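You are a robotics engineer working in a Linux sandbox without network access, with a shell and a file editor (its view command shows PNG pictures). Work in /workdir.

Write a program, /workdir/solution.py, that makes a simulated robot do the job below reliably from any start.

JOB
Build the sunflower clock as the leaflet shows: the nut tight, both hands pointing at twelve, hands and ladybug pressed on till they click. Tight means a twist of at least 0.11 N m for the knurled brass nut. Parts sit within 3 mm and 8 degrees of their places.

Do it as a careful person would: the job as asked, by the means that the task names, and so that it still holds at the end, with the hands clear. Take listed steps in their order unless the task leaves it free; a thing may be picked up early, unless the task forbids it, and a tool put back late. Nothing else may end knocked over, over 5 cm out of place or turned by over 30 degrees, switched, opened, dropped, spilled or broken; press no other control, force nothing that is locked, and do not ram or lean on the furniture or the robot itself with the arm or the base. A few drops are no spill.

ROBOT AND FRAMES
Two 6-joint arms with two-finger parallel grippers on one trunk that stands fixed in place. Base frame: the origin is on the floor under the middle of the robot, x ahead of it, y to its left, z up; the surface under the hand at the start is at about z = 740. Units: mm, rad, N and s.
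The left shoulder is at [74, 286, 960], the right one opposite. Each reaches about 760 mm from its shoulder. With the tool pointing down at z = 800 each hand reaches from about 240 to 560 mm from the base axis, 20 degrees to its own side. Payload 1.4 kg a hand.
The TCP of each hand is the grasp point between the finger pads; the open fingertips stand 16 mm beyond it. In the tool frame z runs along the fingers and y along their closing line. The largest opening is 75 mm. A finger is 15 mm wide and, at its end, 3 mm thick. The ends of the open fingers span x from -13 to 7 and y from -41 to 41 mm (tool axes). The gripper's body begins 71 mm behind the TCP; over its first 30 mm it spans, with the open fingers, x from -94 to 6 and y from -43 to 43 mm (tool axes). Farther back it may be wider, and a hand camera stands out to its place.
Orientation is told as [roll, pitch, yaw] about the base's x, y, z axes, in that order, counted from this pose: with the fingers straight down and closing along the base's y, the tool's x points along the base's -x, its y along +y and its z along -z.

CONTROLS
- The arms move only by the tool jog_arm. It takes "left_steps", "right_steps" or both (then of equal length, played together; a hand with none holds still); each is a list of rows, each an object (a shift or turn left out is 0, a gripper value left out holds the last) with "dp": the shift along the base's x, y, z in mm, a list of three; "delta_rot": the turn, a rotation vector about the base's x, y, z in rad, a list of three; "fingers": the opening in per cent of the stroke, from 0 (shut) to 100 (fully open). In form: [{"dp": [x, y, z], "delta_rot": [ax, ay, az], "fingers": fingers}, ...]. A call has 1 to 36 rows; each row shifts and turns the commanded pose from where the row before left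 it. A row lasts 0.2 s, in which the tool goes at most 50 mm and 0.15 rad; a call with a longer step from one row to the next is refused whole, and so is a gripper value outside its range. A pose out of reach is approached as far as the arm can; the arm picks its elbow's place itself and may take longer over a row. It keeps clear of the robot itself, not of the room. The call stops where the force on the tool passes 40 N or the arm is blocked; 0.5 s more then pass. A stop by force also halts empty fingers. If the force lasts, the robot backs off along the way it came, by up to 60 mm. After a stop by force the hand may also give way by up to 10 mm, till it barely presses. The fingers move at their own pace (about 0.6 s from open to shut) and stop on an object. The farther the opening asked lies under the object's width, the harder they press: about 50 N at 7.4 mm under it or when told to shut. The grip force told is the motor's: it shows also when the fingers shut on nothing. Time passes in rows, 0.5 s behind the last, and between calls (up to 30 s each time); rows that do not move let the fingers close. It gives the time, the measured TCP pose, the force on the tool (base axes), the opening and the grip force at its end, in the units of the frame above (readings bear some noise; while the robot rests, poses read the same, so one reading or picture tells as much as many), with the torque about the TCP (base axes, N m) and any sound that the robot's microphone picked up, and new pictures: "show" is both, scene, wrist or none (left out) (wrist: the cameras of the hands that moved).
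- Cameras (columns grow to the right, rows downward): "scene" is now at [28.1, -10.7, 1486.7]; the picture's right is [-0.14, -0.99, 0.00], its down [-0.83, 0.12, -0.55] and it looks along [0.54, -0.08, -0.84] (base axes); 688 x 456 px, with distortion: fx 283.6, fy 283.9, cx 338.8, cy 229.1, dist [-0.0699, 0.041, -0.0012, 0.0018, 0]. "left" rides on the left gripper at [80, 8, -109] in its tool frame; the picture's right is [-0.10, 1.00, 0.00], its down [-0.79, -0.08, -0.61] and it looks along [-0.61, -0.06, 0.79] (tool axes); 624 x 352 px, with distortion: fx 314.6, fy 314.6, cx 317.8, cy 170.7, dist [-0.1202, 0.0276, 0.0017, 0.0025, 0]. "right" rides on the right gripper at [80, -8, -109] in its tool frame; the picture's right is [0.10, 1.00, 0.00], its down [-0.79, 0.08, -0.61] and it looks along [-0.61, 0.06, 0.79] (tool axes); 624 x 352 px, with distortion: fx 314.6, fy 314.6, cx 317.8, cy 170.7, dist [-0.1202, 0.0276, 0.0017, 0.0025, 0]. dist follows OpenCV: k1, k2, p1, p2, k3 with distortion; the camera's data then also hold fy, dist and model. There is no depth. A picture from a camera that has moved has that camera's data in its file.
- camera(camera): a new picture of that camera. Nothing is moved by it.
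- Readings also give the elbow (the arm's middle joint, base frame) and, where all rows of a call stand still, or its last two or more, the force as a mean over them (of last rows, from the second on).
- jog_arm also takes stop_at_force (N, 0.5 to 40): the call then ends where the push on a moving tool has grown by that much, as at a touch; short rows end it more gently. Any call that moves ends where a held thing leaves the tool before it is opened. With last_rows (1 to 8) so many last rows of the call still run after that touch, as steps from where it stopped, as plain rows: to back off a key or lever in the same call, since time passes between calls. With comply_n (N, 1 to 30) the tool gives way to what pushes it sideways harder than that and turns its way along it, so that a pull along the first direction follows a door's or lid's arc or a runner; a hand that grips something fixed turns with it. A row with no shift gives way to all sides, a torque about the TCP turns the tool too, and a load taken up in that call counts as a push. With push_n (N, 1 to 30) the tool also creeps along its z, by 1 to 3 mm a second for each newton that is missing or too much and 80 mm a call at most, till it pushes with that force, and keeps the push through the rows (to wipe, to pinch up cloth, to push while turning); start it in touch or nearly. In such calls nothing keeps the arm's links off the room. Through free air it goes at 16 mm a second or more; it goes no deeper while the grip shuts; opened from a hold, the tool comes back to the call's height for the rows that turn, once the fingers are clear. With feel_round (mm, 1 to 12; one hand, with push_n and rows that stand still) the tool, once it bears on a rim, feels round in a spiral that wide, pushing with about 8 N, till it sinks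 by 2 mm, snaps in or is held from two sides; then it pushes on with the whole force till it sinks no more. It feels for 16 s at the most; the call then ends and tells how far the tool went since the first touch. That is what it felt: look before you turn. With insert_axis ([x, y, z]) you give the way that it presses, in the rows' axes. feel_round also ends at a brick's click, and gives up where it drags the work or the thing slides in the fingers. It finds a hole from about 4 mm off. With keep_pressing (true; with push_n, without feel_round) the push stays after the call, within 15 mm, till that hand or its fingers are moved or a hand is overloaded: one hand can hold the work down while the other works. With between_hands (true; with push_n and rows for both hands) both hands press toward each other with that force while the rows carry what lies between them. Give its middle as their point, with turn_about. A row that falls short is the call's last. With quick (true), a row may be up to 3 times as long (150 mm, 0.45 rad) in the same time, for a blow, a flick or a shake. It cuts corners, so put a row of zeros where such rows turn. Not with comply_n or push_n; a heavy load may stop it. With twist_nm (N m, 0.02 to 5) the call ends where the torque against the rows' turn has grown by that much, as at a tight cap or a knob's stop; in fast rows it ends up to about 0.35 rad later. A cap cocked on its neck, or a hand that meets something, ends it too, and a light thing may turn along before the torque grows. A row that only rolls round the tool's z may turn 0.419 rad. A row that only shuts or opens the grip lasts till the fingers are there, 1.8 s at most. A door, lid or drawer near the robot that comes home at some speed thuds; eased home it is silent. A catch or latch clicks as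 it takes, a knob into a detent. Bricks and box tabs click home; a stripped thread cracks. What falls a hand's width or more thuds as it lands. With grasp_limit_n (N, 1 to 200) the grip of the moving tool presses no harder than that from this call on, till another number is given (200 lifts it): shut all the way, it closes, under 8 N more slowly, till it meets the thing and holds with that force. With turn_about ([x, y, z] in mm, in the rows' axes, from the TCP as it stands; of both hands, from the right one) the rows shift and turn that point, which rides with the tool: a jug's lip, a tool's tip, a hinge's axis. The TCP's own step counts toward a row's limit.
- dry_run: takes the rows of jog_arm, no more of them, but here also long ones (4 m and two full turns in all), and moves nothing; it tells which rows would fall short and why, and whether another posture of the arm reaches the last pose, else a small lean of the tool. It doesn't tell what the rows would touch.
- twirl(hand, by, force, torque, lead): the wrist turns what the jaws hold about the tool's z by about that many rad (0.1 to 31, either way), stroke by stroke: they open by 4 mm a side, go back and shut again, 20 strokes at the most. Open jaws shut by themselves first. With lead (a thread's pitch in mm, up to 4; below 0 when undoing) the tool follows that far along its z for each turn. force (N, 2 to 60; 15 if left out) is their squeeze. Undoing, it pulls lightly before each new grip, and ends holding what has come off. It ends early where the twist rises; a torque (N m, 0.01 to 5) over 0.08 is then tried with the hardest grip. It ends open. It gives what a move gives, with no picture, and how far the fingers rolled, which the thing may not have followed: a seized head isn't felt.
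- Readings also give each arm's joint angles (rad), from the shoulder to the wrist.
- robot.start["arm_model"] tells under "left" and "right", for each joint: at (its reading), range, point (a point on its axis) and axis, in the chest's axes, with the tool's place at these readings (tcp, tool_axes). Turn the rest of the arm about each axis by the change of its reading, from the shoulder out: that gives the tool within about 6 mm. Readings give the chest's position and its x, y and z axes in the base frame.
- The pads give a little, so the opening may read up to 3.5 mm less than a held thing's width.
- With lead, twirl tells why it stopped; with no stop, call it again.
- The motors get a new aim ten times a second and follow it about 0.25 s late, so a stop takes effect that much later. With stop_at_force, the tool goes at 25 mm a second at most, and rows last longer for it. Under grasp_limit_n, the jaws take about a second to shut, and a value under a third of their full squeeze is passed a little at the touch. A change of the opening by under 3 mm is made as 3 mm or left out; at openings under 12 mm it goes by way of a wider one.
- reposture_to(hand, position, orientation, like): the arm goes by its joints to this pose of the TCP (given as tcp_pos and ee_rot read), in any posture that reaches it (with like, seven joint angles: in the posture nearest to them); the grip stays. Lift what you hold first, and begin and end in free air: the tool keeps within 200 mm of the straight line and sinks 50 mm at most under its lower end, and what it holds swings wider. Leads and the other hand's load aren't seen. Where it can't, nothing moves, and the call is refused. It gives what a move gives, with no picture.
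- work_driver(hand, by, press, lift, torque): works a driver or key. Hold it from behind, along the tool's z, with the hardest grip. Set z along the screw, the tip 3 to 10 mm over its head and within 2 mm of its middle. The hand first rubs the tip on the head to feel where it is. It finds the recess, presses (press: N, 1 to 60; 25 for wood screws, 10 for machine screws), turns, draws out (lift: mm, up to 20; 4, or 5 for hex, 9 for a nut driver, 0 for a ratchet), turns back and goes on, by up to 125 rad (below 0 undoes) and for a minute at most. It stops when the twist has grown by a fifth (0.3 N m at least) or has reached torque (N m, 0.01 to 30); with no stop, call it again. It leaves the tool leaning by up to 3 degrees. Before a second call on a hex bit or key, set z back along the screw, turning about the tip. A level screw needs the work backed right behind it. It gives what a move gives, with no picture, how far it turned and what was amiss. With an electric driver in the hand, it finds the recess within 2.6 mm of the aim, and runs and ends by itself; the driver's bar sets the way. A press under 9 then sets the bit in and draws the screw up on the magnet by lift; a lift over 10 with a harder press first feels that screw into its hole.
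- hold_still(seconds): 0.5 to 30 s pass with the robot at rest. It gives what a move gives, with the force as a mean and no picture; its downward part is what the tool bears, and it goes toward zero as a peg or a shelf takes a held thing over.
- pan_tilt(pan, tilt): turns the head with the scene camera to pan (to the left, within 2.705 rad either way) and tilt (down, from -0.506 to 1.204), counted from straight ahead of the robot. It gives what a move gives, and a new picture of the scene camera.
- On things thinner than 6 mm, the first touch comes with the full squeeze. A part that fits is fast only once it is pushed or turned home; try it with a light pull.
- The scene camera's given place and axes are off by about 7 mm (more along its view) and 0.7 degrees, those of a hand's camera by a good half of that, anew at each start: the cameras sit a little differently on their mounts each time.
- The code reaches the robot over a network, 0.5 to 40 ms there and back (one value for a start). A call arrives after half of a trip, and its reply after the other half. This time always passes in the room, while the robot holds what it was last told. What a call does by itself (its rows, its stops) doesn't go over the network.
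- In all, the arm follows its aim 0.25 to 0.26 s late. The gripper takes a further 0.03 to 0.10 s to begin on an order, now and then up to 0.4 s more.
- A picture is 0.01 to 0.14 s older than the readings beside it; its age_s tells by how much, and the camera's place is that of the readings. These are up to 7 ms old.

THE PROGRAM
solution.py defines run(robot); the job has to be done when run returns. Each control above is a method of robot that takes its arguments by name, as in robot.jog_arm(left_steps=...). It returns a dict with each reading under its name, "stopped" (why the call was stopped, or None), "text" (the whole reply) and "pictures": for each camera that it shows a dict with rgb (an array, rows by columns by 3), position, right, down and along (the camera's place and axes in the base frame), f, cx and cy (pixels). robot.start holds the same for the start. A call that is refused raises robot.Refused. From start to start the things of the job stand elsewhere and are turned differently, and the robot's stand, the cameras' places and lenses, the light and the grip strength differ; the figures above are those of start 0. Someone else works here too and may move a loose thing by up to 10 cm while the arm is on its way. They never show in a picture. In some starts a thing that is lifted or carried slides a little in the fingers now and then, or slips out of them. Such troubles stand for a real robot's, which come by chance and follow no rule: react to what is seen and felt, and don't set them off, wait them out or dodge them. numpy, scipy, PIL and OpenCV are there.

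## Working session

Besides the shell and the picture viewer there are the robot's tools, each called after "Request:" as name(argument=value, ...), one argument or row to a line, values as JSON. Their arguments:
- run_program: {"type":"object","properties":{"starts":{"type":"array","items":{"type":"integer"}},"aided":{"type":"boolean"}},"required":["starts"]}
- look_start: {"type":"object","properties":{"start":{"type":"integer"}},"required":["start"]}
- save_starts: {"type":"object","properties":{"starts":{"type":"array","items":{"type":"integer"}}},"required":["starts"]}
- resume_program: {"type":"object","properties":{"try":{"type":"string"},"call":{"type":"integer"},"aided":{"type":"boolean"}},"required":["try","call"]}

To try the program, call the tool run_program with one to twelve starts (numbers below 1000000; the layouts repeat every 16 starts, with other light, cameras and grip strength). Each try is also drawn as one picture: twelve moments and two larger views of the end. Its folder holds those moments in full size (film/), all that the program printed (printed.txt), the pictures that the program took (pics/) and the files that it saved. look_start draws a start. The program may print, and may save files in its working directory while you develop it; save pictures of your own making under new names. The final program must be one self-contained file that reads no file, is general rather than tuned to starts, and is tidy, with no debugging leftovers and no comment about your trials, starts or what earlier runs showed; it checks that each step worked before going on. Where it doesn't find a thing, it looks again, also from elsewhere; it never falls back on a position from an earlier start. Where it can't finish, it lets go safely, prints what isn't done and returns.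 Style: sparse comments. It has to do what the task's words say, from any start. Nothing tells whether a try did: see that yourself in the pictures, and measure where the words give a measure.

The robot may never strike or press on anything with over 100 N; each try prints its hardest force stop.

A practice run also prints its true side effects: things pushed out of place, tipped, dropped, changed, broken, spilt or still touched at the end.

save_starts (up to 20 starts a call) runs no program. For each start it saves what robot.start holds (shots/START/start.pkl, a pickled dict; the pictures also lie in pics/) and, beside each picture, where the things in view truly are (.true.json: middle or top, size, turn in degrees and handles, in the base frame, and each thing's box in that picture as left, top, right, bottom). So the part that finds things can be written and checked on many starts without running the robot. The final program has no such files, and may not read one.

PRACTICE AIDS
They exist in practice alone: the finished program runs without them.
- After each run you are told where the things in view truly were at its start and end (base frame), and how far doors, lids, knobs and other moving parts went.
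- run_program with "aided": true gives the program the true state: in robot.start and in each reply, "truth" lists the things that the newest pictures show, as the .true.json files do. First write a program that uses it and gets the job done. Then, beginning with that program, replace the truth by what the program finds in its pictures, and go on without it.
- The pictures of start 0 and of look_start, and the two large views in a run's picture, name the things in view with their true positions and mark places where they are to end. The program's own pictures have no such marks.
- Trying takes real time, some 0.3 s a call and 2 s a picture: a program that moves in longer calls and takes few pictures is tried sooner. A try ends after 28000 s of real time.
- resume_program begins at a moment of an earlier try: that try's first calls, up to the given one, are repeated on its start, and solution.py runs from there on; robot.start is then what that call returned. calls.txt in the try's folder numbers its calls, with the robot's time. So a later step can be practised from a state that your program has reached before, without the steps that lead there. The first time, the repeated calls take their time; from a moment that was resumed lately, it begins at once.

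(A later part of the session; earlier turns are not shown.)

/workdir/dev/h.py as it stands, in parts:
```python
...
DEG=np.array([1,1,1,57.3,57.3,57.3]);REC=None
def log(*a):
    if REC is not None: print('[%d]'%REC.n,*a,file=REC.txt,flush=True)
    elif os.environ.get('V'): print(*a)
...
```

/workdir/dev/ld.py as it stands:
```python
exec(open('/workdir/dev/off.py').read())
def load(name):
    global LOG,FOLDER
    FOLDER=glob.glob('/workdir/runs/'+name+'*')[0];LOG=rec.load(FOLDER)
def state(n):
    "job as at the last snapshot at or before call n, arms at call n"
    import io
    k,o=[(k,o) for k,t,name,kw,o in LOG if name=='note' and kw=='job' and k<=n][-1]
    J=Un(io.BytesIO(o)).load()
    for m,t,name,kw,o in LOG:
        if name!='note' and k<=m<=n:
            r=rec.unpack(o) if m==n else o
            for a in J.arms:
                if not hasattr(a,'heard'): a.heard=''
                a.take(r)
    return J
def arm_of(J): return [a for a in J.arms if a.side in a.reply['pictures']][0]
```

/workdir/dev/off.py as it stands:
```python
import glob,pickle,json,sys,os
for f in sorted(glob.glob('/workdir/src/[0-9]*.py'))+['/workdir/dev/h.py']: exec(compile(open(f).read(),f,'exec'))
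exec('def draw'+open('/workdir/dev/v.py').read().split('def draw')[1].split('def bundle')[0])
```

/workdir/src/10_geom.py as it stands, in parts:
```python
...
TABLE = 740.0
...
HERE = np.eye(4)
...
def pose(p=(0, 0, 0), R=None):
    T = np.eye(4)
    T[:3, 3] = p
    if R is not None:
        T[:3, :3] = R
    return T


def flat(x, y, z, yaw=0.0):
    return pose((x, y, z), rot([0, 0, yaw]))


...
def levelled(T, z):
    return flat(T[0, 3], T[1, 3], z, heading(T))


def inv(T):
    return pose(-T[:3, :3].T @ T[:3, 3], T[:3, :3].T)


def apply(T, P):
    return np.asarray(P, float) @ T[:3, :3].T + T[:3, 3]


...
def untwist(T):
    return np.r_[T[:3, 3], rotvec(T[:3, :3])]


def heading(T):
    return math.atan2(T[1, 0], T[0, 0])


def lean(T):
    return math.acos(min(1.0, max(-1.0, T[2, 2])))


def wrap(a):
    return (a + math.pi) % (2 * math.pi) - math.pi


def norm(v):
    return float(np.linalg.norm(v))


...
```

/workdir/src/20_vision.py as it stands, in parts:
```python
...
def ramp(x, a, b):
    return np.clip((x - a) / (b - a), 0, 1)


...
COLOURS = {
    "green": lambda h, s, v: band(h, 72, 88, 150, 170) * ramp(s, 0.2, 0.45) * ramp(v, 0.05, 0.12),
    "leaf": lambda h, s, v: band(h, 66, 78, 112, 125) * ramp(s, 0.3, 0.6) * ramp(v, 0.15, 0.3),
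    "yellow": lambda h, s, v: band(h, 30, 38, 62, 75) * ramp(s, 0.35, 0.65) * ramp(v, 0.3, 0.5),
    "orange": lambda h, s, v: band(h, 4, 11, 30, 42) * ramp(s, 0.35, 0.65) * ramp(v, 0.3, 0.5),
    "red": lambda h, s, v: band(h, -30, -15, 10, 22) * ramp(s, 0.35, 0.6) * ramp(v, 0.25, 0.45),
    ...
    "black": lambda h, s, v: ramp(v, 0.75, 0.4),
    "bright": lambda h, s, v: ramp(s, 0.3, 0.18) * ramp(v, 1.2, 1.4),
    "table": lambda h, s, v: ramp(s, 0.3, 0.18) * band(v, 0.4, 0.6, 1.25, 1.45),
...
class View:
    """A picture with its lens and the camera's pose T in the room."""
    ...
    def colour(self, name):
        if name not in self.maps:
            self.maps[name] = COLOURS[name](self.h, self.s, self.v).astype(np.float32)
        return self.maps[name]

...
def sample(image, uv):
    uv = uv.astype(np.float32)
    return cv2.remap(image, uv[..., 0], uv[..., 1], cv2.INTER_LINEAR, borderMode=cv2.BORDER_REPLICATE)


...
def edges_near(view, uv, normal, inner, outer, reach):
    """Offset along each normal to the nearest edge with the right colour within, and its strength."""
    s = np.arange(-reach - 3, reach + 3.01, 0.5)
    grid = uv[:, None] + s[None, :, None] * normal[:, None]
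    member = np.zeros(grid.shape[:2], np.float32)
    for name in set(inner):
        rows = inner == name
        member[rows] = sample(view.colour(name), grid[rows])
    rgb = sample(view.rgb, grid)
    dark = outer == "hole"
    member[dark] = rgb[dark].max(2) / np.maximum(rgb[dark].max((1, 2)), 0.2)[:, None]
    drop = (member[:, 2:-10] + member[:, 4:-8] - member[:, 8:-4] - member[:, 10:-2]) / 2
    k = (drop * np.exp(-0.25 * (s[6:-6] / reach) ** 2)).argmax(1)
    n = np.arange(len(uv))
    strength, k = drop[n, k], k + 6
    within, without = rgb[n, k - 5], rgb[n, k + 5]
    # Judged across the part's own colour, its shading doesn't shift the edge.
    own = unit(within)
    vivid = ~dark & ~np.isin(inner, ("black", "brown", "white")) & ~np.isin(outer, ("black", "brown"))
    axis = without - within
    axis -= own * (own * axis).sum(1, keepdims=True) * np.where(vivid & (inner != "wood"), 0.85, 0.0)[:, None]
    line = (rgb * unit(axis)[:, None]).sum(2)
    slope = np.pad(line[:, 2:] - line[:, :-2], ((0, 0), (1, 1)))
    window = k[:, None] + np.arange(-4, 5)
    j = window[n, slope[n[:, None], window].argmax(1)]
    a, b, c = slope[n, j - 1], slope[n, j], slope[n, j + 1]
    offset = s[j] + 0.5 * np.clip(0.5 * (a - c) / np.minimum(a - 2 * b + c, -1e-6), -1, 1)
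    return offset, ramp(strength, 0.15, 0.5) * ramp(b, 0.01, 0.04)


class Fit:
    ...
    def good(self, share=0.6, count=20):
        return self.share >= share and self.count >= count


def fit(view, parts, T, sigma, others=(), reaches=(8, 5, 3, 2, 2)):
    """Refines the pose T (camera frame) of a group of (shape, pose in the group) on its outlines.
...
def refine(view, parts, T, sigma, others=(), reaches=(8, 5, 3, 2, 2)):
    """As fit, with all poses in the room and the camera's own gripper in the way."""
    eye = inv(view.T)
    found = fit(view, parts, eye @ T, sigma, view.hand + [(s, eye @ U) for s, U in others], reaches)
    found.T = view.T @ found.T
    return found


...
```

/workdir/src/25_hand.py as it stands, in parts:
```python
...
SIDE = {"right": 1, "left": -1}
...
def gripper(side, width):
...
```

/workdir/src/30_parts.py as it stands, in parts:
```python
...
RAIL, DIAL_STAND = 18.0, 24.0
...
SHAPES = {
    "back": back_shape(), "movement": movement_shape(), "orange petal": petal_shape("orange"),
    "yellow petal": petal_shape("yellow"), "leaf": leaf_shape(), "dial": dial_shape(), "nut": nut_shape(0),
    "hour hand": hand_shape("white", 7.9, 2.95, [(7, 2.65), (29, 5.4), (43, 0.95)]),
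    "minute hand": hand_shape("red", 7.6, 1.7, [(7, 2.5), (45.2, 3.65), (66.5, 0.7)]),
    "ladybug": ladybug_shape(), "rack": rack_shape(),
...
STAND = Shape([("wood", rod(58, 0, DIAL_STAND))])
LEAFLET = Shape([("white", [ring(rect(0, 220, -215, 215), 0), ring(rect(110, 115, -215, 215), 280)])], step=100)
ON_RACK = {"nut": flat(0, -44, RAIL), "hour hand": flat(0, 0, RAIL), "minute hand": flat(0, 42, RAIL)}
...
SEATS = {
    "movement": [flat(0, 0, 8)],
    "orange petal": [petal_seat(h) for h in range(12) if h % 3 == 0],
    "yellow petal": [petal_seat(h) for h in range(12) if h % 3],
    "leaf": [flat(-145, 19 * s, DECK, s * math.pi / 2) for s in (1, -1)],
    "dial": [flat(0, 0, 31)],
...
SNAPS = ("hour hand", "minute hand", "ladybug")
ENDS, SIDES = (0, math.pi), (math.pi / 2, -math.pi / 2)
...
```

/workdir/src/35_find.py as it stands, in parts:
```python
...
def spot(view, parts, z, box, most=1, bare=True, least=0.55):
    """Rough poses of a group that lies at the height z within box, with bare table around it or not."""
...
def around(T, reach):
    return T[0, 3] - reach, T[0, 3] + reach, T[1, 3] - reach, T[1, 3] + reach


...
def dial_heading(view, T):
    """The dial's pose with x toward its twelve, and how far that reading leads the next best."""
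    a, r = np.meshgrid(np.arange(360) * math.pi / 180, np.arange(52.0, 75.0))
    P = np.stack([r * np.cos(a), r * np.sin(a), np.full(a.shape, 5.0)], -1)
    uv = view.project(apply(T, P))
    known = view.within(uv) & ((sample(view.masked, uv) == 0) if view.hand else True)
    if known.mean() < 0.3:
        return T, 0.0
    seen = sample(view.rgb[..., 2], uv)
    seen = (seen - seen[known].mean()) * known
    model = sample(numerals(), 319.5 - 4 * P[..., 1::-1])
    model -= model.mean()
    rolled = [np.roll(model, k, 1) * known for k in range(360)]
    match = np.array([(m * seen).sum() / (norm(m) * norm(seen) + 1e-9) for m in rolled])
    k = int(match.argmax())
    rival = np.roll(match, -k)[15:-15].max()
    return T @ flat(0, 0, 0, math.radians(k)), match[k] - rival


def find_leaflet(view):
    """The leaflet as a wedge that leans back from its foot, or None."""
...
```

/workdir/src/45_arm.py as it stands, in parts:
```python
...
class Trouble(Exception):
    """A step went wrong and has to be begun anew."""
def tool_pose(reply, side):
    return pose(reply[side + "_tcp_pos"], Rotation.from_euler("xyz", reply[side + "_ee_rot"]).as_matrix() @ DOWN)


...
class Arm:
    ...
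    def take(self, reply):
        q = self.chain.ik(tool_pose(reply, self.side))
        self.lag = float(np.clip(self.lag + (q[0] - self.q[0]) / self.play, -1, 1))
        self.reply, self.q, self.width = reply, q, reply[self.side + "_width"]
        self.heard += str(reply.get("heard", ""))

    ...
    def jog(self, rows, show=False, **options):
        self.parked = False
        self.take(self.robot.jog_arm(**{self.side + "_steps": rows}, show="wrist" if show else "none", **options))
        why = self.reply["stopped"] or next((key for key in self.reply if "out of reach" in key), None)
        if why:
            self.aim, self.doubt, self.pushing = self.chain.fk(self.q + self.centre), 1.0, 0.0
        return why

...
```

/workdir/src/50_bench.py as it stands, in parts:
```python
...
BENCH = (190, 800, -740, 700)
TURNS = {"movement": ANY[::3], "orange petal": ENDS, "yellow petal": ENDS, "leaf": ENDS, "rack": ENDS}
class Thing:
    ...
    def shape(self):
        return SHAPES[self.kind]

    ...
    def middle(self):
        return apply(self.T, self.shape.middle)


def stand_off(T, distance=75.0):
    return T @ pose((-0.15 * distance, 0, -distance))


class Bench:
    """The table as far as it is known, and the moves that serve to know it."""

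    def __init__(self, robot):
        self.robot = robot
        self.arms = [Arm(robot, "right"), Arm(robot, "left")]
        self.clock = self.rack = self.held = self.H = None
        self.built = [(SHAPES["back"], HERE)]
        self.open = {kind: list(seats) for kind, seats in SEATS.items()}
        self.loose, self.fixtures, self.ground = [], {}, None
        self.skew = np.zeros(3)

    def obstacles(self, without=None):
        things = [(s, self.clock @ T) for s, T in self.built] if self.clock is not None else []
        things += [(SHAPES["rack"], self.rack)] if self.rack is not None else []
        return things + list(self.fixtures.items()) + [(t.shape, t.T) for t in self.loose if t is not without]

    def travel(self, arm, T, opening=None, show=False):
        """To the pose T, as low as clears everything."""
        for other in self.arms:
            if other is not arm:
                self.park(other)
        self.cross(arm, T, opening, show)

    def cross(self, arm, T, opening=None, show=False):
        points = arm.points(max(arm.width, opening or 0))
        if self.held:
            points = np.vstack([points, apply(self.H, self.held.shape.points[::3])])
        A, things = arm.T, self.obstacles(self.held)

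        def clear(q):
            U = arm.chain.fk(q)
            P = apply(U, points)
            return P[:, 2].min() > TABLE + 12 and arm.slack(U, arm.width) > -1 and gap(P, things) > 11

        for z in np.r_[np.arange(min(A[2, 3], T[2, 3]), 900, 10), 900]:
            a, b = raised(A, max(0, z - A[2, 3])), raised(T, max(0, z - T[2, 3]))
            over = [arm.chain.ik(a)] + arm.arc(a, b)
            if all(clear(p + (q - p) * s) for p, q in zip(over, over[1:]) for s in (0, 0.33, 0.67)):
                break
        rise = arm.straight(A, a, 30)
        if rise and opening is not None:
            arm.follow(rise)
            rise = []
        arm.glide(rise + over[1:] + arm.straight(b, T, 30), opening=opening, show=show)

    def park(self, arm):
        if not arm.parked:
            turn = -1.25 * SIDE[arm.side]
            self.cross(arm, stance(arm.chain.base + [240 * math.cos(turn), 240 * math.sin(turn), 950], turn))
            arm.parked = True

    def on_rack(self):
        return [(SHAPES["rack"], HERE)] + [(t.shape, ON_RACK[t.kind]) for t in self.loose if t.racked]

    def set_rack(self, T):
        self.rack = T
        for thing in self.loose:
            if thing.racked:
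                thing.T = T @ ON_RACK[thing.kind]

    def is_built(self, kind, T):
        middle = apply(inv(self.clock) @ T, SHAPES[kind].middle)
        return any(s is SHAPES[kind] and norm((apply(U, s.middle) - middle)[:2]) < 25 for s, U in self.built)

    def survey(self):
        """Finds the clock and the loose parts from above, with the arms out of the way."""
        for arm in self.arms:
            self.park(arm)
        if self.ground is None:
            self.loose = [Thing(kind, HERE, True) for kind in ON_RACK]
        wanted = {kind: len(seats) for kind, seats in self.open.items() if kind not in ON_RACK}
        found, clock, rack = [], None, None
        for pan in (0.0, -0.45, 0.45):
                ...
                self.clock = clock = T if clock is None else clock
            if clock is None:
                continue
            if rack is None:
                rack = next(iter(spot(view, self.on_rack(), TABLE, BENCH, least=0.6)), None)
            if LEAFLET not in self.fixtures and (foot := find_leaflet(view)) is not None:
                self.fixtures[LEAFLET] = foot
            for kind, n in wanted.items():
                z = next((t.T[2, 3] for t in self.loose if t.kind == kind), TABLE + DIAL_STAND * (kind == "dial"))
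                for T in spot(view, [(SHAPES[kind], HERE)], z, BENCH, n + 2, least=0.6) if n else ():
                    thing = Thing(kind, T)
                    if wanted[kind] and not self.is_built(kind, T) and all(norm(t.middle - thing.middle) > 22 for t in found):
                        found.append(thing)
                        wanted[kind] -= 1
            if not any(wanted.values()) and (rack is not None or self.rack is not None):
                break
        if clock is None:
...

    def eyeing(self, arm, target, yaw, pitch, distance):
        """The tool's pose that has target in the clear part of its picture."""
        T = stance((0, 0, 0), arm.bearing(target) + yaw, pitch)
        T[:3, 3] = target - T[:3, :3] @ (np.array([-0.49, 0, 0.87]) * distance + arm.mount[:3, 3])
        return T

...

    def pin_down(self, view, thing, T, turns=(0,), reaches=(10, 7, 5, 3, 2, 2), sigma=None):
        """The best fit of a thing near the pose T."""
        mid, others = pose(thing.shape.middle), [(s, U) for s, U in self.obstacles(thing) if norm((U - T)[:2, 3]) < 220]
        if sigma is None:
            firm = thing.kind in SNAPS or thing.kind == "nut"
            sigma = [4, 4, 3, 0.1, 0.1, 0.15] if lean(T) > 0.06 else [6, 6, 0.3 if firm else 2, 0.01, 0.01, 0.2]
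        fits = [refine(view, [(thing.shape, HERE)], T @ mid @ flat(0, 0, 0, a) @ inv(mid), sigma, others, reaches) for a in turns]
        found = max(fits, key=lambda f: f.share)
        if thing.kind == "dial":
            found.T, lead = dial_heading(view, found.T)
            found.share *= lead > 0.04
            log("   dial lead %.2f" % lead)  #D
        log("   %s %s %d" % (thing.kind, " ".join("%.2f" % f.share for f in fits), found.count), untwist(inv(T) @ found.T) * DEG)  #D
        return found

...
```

```bash
cd /workdir && rm -f dev/resume.txt && mkdir -p old && cp -r src old/src_028 && python - <<'E'
import re
def sub(f,a,b,n=1):
    s=open(f).read();assert s.count(a)>=1,(f,a);assert n!=1 or s.count(a)==1,(f,a,s.count(a));open(f,'w').write(s.replace(a,b))
f='src/20_vision.py'
sub(f,'''    "bright":''','''    "dark": lambda h, s, v: ramp(np.log(v + 0.03), -0.2, -1.75),
    "bright":''')
sub(f,'''sample(view.colour(name), grid[rows])''','''sample(view.colour({"black": "dark"}.get(name, name)), grid[rows])''')
f='src/35_find.py'
sub(f,'''    rival = np.roll(match, -k)[15:-15].max()
    return T @ flat(0, 0, 0, math.radians(k)), match[k] - rival''','''    match = np.roll(match, -k)
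    k += 0.5 * (match[-1] - match[1]) / min(match[-1] - 2 * match[0] + match[1], -1e-9)
    return T @ flat(0, 0, 0, math.radians(k)), match[0] - match[15:-15].max()''')
f='src/45_arm.py'
sub(f,'''        self.take(self.robot.jog_arm(**{self.side + "_steps": rows}, show="wrist" if show else "none", **options))
''','''        try:
            self.take(self.robot.jog_arm(**{self.side + "_steps": rows}, show="wrist" if show else "none", **options))
        except self.robot.Refused as refusal:
            raise Trouble("a move was refused: %s" % refusal) from None
''')
f='src/50_bench.py'
sub(f,'''        return apply(self.T, self.shape.middle)

''','''        return apply(self.T, self.shape.middle)

    @property
    def perched(self):
        """Whether it lies on or against something; the dial's stand counts as table."""
        return self.T[2, 3] > TABLE + 5 + DIAL_STAND * (self.kind == "dial") or lean(self.T) > 0.1

    def floors(self):
        return (TABLE + DIAL_STAND, TABLE) if self.kind == "dial" else (TABLE,)

''')
sub(f,'''        self.clock = self.rack = self.held = self.H = None
''','''        self.clock = self.rack = self.held = self.H = self.lost = None
        self.working, self.threaded = self.arms[0], False
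''')
sub(f,'''                self.park(other)
        self.cross(arm, T, opening, show)''','''                self.park(other)
        self.working = arm
        self.cross(arm, T, opening, show)''')
sub(f,'''        if self.held:
            points = np''','''        if self.held and arm is self.working:
            points = np''')
sub(f,"P[:, 2].min() > TABLE + 12 and","P[:, 2].min() > TABLE + 18 and")
s=open(f).read()
a=s.index('    def survey(self):');b=s.index('    def eyeing(')
s=s[:a]+'''    def missing(self, kind):
        at_hand = [t.kind for t in self.loose + [self.held] if t] + ["nut"] * self.threaded
        return max(0, len(self.open[kind]) - at_hand.count(kind))

    def is_new(self, thing):
        others = [t for t in self.loose if t.kind == thing.kind or not (t.perched or thing.perched)]
        return not self.is_built(thing.kind, thing.T) and all(norm(t.middle - thing.middle) > 20 for t in others)

    def survey(self):
        """Finds the clock and the loose parts from above, with the arms out of the way."""
        for arm in self.arms:
            self.park(arm)
        if self.ground is None:
            self.loose = [Thing(kind, HERE, True) for kind in ON_RACK]
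        self.loose = [t for t in self.loose if t.kind in ON_RACK or t.perched]
        clock = rack = None
        for pan, tilt in ((0, 1.05), (-0.45, 1.05), (0.45, 1.05), (0, 0.85)):
            view = View(self.robot.pan_tilt(pan=pan, tilt=tilt)["pictures"]["scene"])
            view.T[:3, 3] += self.skew
            for T in spot(view, self.built, TABLE, BENCH, least=0.45):
                if self.clock is not None and norm((self.clock - T)[:2, 3]) < 15:
                    view.T[:2, 3] += (self.clock - T)[:2, 3]
                    T = self.clock if abs(heading(inv(T) @ self.clock)) < 0.1 else levelled(T, TABLE)
                self.clock = clock = T if clock is None else clock
            if clock is None:
                continue
            for T in spot(view, self.on_rack(), TABLE, BENCH, least=0.6) if rack is None else ():
                rack = T
                self.set_rack(T)
            if LEAFLET not in self.fixtures and (foot := find_leaflet(view)) is not None:
                self.fixtures[LEAFLET] = foot
            for kind in filter(self.missing, SEATS):
                z = self.dial_level if kind == "dial" else TABLE
                for T in spot(view, [(SHAPES[kind], HERE)], z, BENCH, len(self.open[kind]) + 2, least=0.6):
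                    if self.missing(kind) and self.is_new(Thing(kind, T)):
                        self.loose.append(Thing(kind, T))
            if self.rack is not None and not any(map(self.missing, SEATS)):
                break
        if clock is None or self.rack is None:
            raise Trouble("the %s is not to be seen" % ("clock's back" if clock is None else "rack"))
        if self.ground is None:
            self.ground = np.vstack([apply(T, s.corners)[:, :2] for s, T in self.obstacles() if s is not LEAFLET])
            self.fixtures.update({STAND: levelled(t.T, TABLE) for t in self.loose if t.kind == "dial"})
        log("survey", [(k, self.missing(k)) for k in SEATS if self.missing(k)], [(t.kind[:3], t.T[:2, 3].round()) for t in self.loose])  #D

'''.replace('self.dial_level if kind == "dial" else TABLE','TABLE + DIAL_STAND * (kind == "dial")')+s[b:]
a=s.index('    def pin_down(')
s=s[:a]+'''    def pin_down(self, view, thing, T, turns=(0,), reaches=(10, 7, 5, 3, 2, 2), sigma=None, pivot=HERE, shape=None):
        """The best fit of a thing near the pose T; sigma is the doubt about a pivot on the thing."""
        mid, others = pose(thing.shape.middle), [(s, U) for s, U in self.obstacles(thing) if norm((U - T)[:2, 3]) < 220]
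        if sigma is None:
            firm = thing.kind in SNAPS or thing.kind == "nut"
            sigma = [4, 4, 3, 0.1, 0.1, 0.15] if lean(T) > 0.06 else [6, 6, 0.3 if firm else 2, 0.01, 0.01, 0.2]
        parts = [(shape or thing.shape, inv(pivot))]
        fits = [refine(view, parts, T @ mid @ flat(0, 0, 0, a) @ inv(mid) @ pivot, sigma, others, reaches) for a in turns]
        found = max(fits, key=lambda f: f.share + 0.03 * (f is fits[0]))
        found.T = found.T @ inv(pivot)
        if thing.kind == "dial":
            found.T, lead = dial_heading(view, found.T)
            found.share *= lead > 0.04
            log("   dial lead %.2f" % lead)  #D
        log("   %s %s %d" % (thing.kind, " ".join("%.2f" % f.share for f in fits), found.count), untwist(inv(T) @ found.T) * DEG)  #D
        return found

    def rescan_rack(self, view):
        mid = pose(SHAPES["rack"].middle)
        for T in spot(view, self.on_rack(), TABLE, around(self.rack, 130), least=0.4):
            fits = [refine(view, self.on_rack(), T @ mid @ flat(0, 0, 0, a) @ inv(mid), [6, 6, 2, 0.01, 0.01, 0.2],
                           reaches=(14, 10, 7, 5, 3, 2, 2)) for a in ENDS]
            found = max(fits, key=lambda f: f.share)
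            log("   rack %.2f %.2f z %.1f" % (fits[0].share, fits[1].share, found.T[2, 3]), untwist(inv(self.rack) @ found.T) * DEG)  #D
            if found.good(0.4, 60):
                self.set_rack(found.T)

    def rescan(self, view, target):
        """Brings the target and the things near it up to date."""
        box, seen = around(pose(target.middle), 115), None
        if target.racked:
            self.rescan_rack(view)
        for kind in SEATS:
            mine = [t for t in self.loose if t.kind == kind and not t.perched and norm(t.middle - target.middle) < 200]
            if not mine or (kind == "dial" and mine[0] is not target):
                continue
            for z in mine[0].floors():
                poses = [T for T in spot(view, [(SHAPES[kind], HERE)], z, box, len(mine) + 1) if not self.is_built(kind, T)]
                cost = np.array([[norm(apply(T, t.shape.middle) - t.middle) for T in poses] for t in mine])
                for i, j in zip(*linear_sum_assignment(np.sqrt(cost))):
                    thing = mine[i]
                    if cost[i, j] < (150 if thing is target else 25):
                        T = min((poses[j] @ turn for turn in symmetries(kind)), key=lambda U: abs(heading(inv(thing.T) @ U)))
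                        found = self.pin_down(view, thing, T, TURNS.get(kind, (0,)) if thing is target else (0,))
                        if found.good(0.45, 12) and thing is not target:
                            thing.T = found.T
                        elif found.good(0.45, 12) and (seen is None or found.share > seen.share):
                            seen = found
        if seen is None or seen.share < 0.6:
            found = self.pin_down(view, target, target.T, TURNS.get(target.kind, (0,)))
            seen = found if found.good(max(0.5, seen.share if seen else 0), 12) else seen
        if seen is None:
            self.lose(target, "the %s isn't where it was")
        target.T = seen.T

    def lose(self, thing, why):
        self.loose = [t for t in self.loose if t is not thing]
        self.lost = thing.middle
        raise Trouble(why % thing.kind)
'''
s=s.replace('''T = min((poses[j] @ turn for turn in symmetries(kind)), key=lambda U: abs(heading(inv(thing.T) @ U)))
                        found = self.pin_down(view, thing, T, TURNS.get(kind, (0,)) if thing is target else (0,))''','''turns = sorted(TURNS.get(kind, (0,)), key=lambda a: abs(wrap(heading(inv(thing.T) @ poses[j]) + a)))
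                        found = self.pin_down(view, thing, poses[j], turns if thing is target else turns[:1])''')
open(f,'w').write(s)
E
cat > dev/t23.py <<'E'
exec(open('/workdir/dev/ld.py').read())
load('021_start10');J=state(7);J.threaded=False;a=arm_of(J);v=a.view()
t=[t for t in J.loose if t.kind=='movement'][0]
J.rescan(v,t);print(t.T[:3,3],heading(t.T)*57.3)
load('021_start4')
for n in range(7,22):
    J=state(n);J.threaded=False
    if not J.arms[0].reply['pictures']: continue
    a=arm_of(J);v=a.view();t=[t for t in J.loose if t.kind=='movement']
    print(n,a.width)
    if t and n<12: J.rescan(v,t[0])
for k in range(16):
    st=pickle.load(open('shots/%d/start.pkl'%k,'rb'));out=[]
    for side in SIDE:
        v=View(st['pictures'][side]);given=inv(v.T)@tool_pose(st,side)
        f=fit(v,[(gripper(side,75.),HERE)],given,[6,4,6,.005,.005,.005],reaches=(30,25,15,10,8,5,3,2))
        keep=COLOURS['dark'];COLOURS['dark']=COLOURS['black'];v.maps={}
        g=fit(v,[(gripper(side,75.),HERE)],given,[6,4,6,.005,.005,.005],reaches=(30,25,15,10,8,5,3,2));COLOURS['dark']=keep
        out.append('%.2f/%.2f %s'%(f.share,g.share,(untwist(inv(g.T)@f.T)*DEG).round(1)))
    print(k,*out)
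E
V=1 python dev/t23.py; head -30 runs/021_start4/log.txt | cut -c1-150
```

```text
   movement 0.38 0.35 0.43 0.35 51 [  0.9   1.1   0.    0.1   0.  179.2]
   orange petal 0.99 53 [-6.  -0.1 -0.8 -0.  -0.1 -2.2]
   movement 0.88 0.75 0.71 0.67 103 [-3.9  6.2 -0.2  0.1  0.1  0.5]
[ 660.3 -134.1  739.8] -134.54809422979108
7 72.1
   movement 0.98 0.81 0.78 0.77 103 [ 1.2 -2.4 -1.7 -0.2 -0.  -2.6]
   leaf 0.92 62 [ 2.6  0.4 -0.8 -0.1  0.  -3. ]
   ladybug 0.57 32 [-2.2 -1.3 -0.  -0.  -0.  -5.1]
8 72.1
   movement 0.94 0.77 0.74 0.76 100 [-3.2 -2.9 -2.  -0.1 -0.1 12.3]
   ladybug 0.71 41 [-1.4 -1.6 -0.   0.   0.  11.1]
9 72.1
   movement 0.74 0.57 0.58 0.59 92 [-0.4 -2.8 -2.6 -0.4  0.  -2.8]
   ladybug 0.64 38 [-1.3 -2.3 -0.  -0.   0.   9.7]
11 54.9
   movement 0.67 0.52 0.48 0.49 69 [ 5.  -1.2 -2.  -0.4  0.2 -2.6]
   ladybug 0.61 35 [-2.2 -1.5 -0.   0.   0.   2.2]
12 54.9
13 54.9
17 54.9
21 65.1
0 0.88/0.86 [ 0.  0. -0. -0. -0.  0.] 0.89/0.91 [ 0. -0.  0. -0.  0. -0.]
1 0.85/0.85 [ 0. -0. -0.  0. -0. -0.] 0.93/0.85 [-0. -0. -0.  0. -0. -0.]
2 0.90/0.89 [-0. -0.  0.  0.  0.  0.] 0.91/0.89 [ 0.  0.  0. -0.  0.  0.]
3 0.83/0.86 [ 0.   0.  -0.1 -0.  -0.1  0. ] 0.92/0.92 [-0. -0. -0. -0. -0. -0.]
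4 0.87/0.85 [-0. -0. -0. -0. -0.  0.] 0.88/0.88 [ 0.  0. -0. -0. -0. -0.]
5 0.92/0.94 [-0.  -0.  -0.  -0.  -0.1 -0. ] 0.85/0.92 [ 0. -0. -0.  0. -0. -0.]
6 0.87/0.86 [-0. -0.  0.  0.  0. -0.] 0.92/0.93 [ 0. -0. -0.  0. -0. -0.]
7 0.85/0.72 [ 0.  0. -0.  0.  0.  0.] 0.96/0.94 [-0.  0.  0. -0. -0. -0.]
8 0.89/0.89 [ 0. -0. -0.  0. -0.  0.] 0.94/0.92 [-0. -0.  0.  0. -0.  0.]
9 0.83/0.85 [-0. -0. -0.  0. -0.  0.] 0.93/0.94 [-0. -0. -0.  0. -0. -0.]
10 0.87/0.87 [-0. -0.  0.  0. -0. -0.] 0.94/0.94 [ 0. -0.  0.  0.  0. -0.]
11 0.83/0.90 [-0. -0. -0.  0. -0. -0.] 0.89/0.87 [-0.  0. -0. -0. -0.  0.]
12 0.80/0.72 [-0.  -0.1  0.   0.   0.  -0.1] 0.94/0.96 [ 0. -0. -0. -0. -0. -0.]
13 0.77/0.83 [ 0.   0.   0.   0.   0.1 -0. ] 0.90/0.93 [-0.  0. -0. -0. -0.  0.]
14 0.75/0.67 [0. 0. 0. 0. 0. 0.] 0.97/0.89 [-0. -0.  0.  0. -0.  0.]
15 0.84/0.87 [ 0.  0. -0.  0. -0.  0.] 0.93/0.93 [ 0. -0. -0. -0. -0. -0.]
[3] survey {'movement': 0, 'orange petal': 0, 'yellow petal': 0, 'leaf': 0, 'dial': 0, 'ladybug': 0} [('dia', array([ 516., -378.])), ('lad', array([5
[4]    clock 0.95 499 [-3.9  2.3 -2.4 -1.2 -0.5  3.7]
[4]  cal [-3.9  2.3 -2.4 -1.2 -0.5  3.7] [  -15.9    -1.5    -1.7     0.7   -21.9     7.9 -1899.7  2299.6    43.9]
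[5]    clock 0.91 412 [-2.3 -0.9  1.6  0.1  0.4  0.1]
[5]  cal [-2.3 -0.9  1.6  0.1  0.4  0.1] [  -14.7    -0.2    -0.4    -5.8   -19.8    22.3 -1655.7  2425.2    31.8]
[6]    clock 0.87 348 [ 1.3  2.1  1.6  0.5 -0.2 -0.1]
[6]  cal [ 1.3  2.1  1.6  0.5 -0.2 -0.1] [  -15.7    -3.8     7.5    -7.6   -19.9     8.6 -2563.7  1798.2    43.5]
[6] PLAN movement [ 432.6 -210.6] ('right', 0.0, 4.71) seat [0. 0.] via None
[7]    movement 0.94 0.73 0.72 0.77 99 [ 0.  -2.7 -1.8 -0.1 -0.  -2.6]
[7]    leaf 0.93 63 [ 2.3  1.8 -1.  -0.1 -0.  -2.9]
[7]    ladybug 0.54 32 [-3.5 -0.9 -0.   0.  -0.   3.7]
[7] PLAN movement [ 441.4 -217.8] ('right', 0.0, 0.0) seat [0. 0.] via None
[8]    movement 0.81 0.72 0.66 0.60 87 [-3.3 -2.9 -1.9 -0.1 -0.1 12.3]
[8]    ladybug 0.70 40 [-1.3 -1.6 -0.   0.   0.  11.5]
[9]    movement 0.64 81 [ 0.2  0.  -0.8 -0.2 -0.1 -0.1]
[10]    miss [ 1.4 -0.6 -0.5  0.  -0.1  0.2]
[11]    movement 0.52 54 [ 0.6  0.2  0.  -0.1 -0.  -0.1]
[12]    clock 0.92 227 [-0.6 -0.3  0.2  0.2  0.   0. ]
[12]    movement 0.43 44 [ 0.3  0.1 -0.2  0.1  0.1 -0.4]
[12]    movement 0.40 41 [ 0.9  0.1 -0.7  0.1 -0.  -0.5]
[12]   over [-0.2  0.5 28.4 -0.1  0.   0.5]
[13]    clock 0.89 221 [-0.5  1.   0.1  0.1 -0.1  0.1]
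[13]    movement 0.26 27 [ 0.2 -0.1 -0.2 -0.1  0.1  0. ]
[13]    movement 0.28 28 [ 1.6 -0.1 -1.7 -0.3  0.1 -0.1]
[13]   hover [ 1.6 -0.9 12.6  0.1 -0.2 -0.1]
[16]   wrist [ 0.   3.9  1.4  1.4  0.2 -0.1]
[17]    clock 0.85 214 [ 0.1 -0.3 -0.2 -0.1 -0.  -0. ]
[17]    movement 0.34 25 [ 0.1 -0.3 -0.2 -0.3  0.3  0.4]
[17]    movement 0.35 26 [ 1.1 -0.3 -1.5 -0.5  0.4  0.7]
[17]   landed [ 1.  -0.4 -1.2  0.1 -0.4 -0.1] [3.4, 2.0, 4.3] 
```

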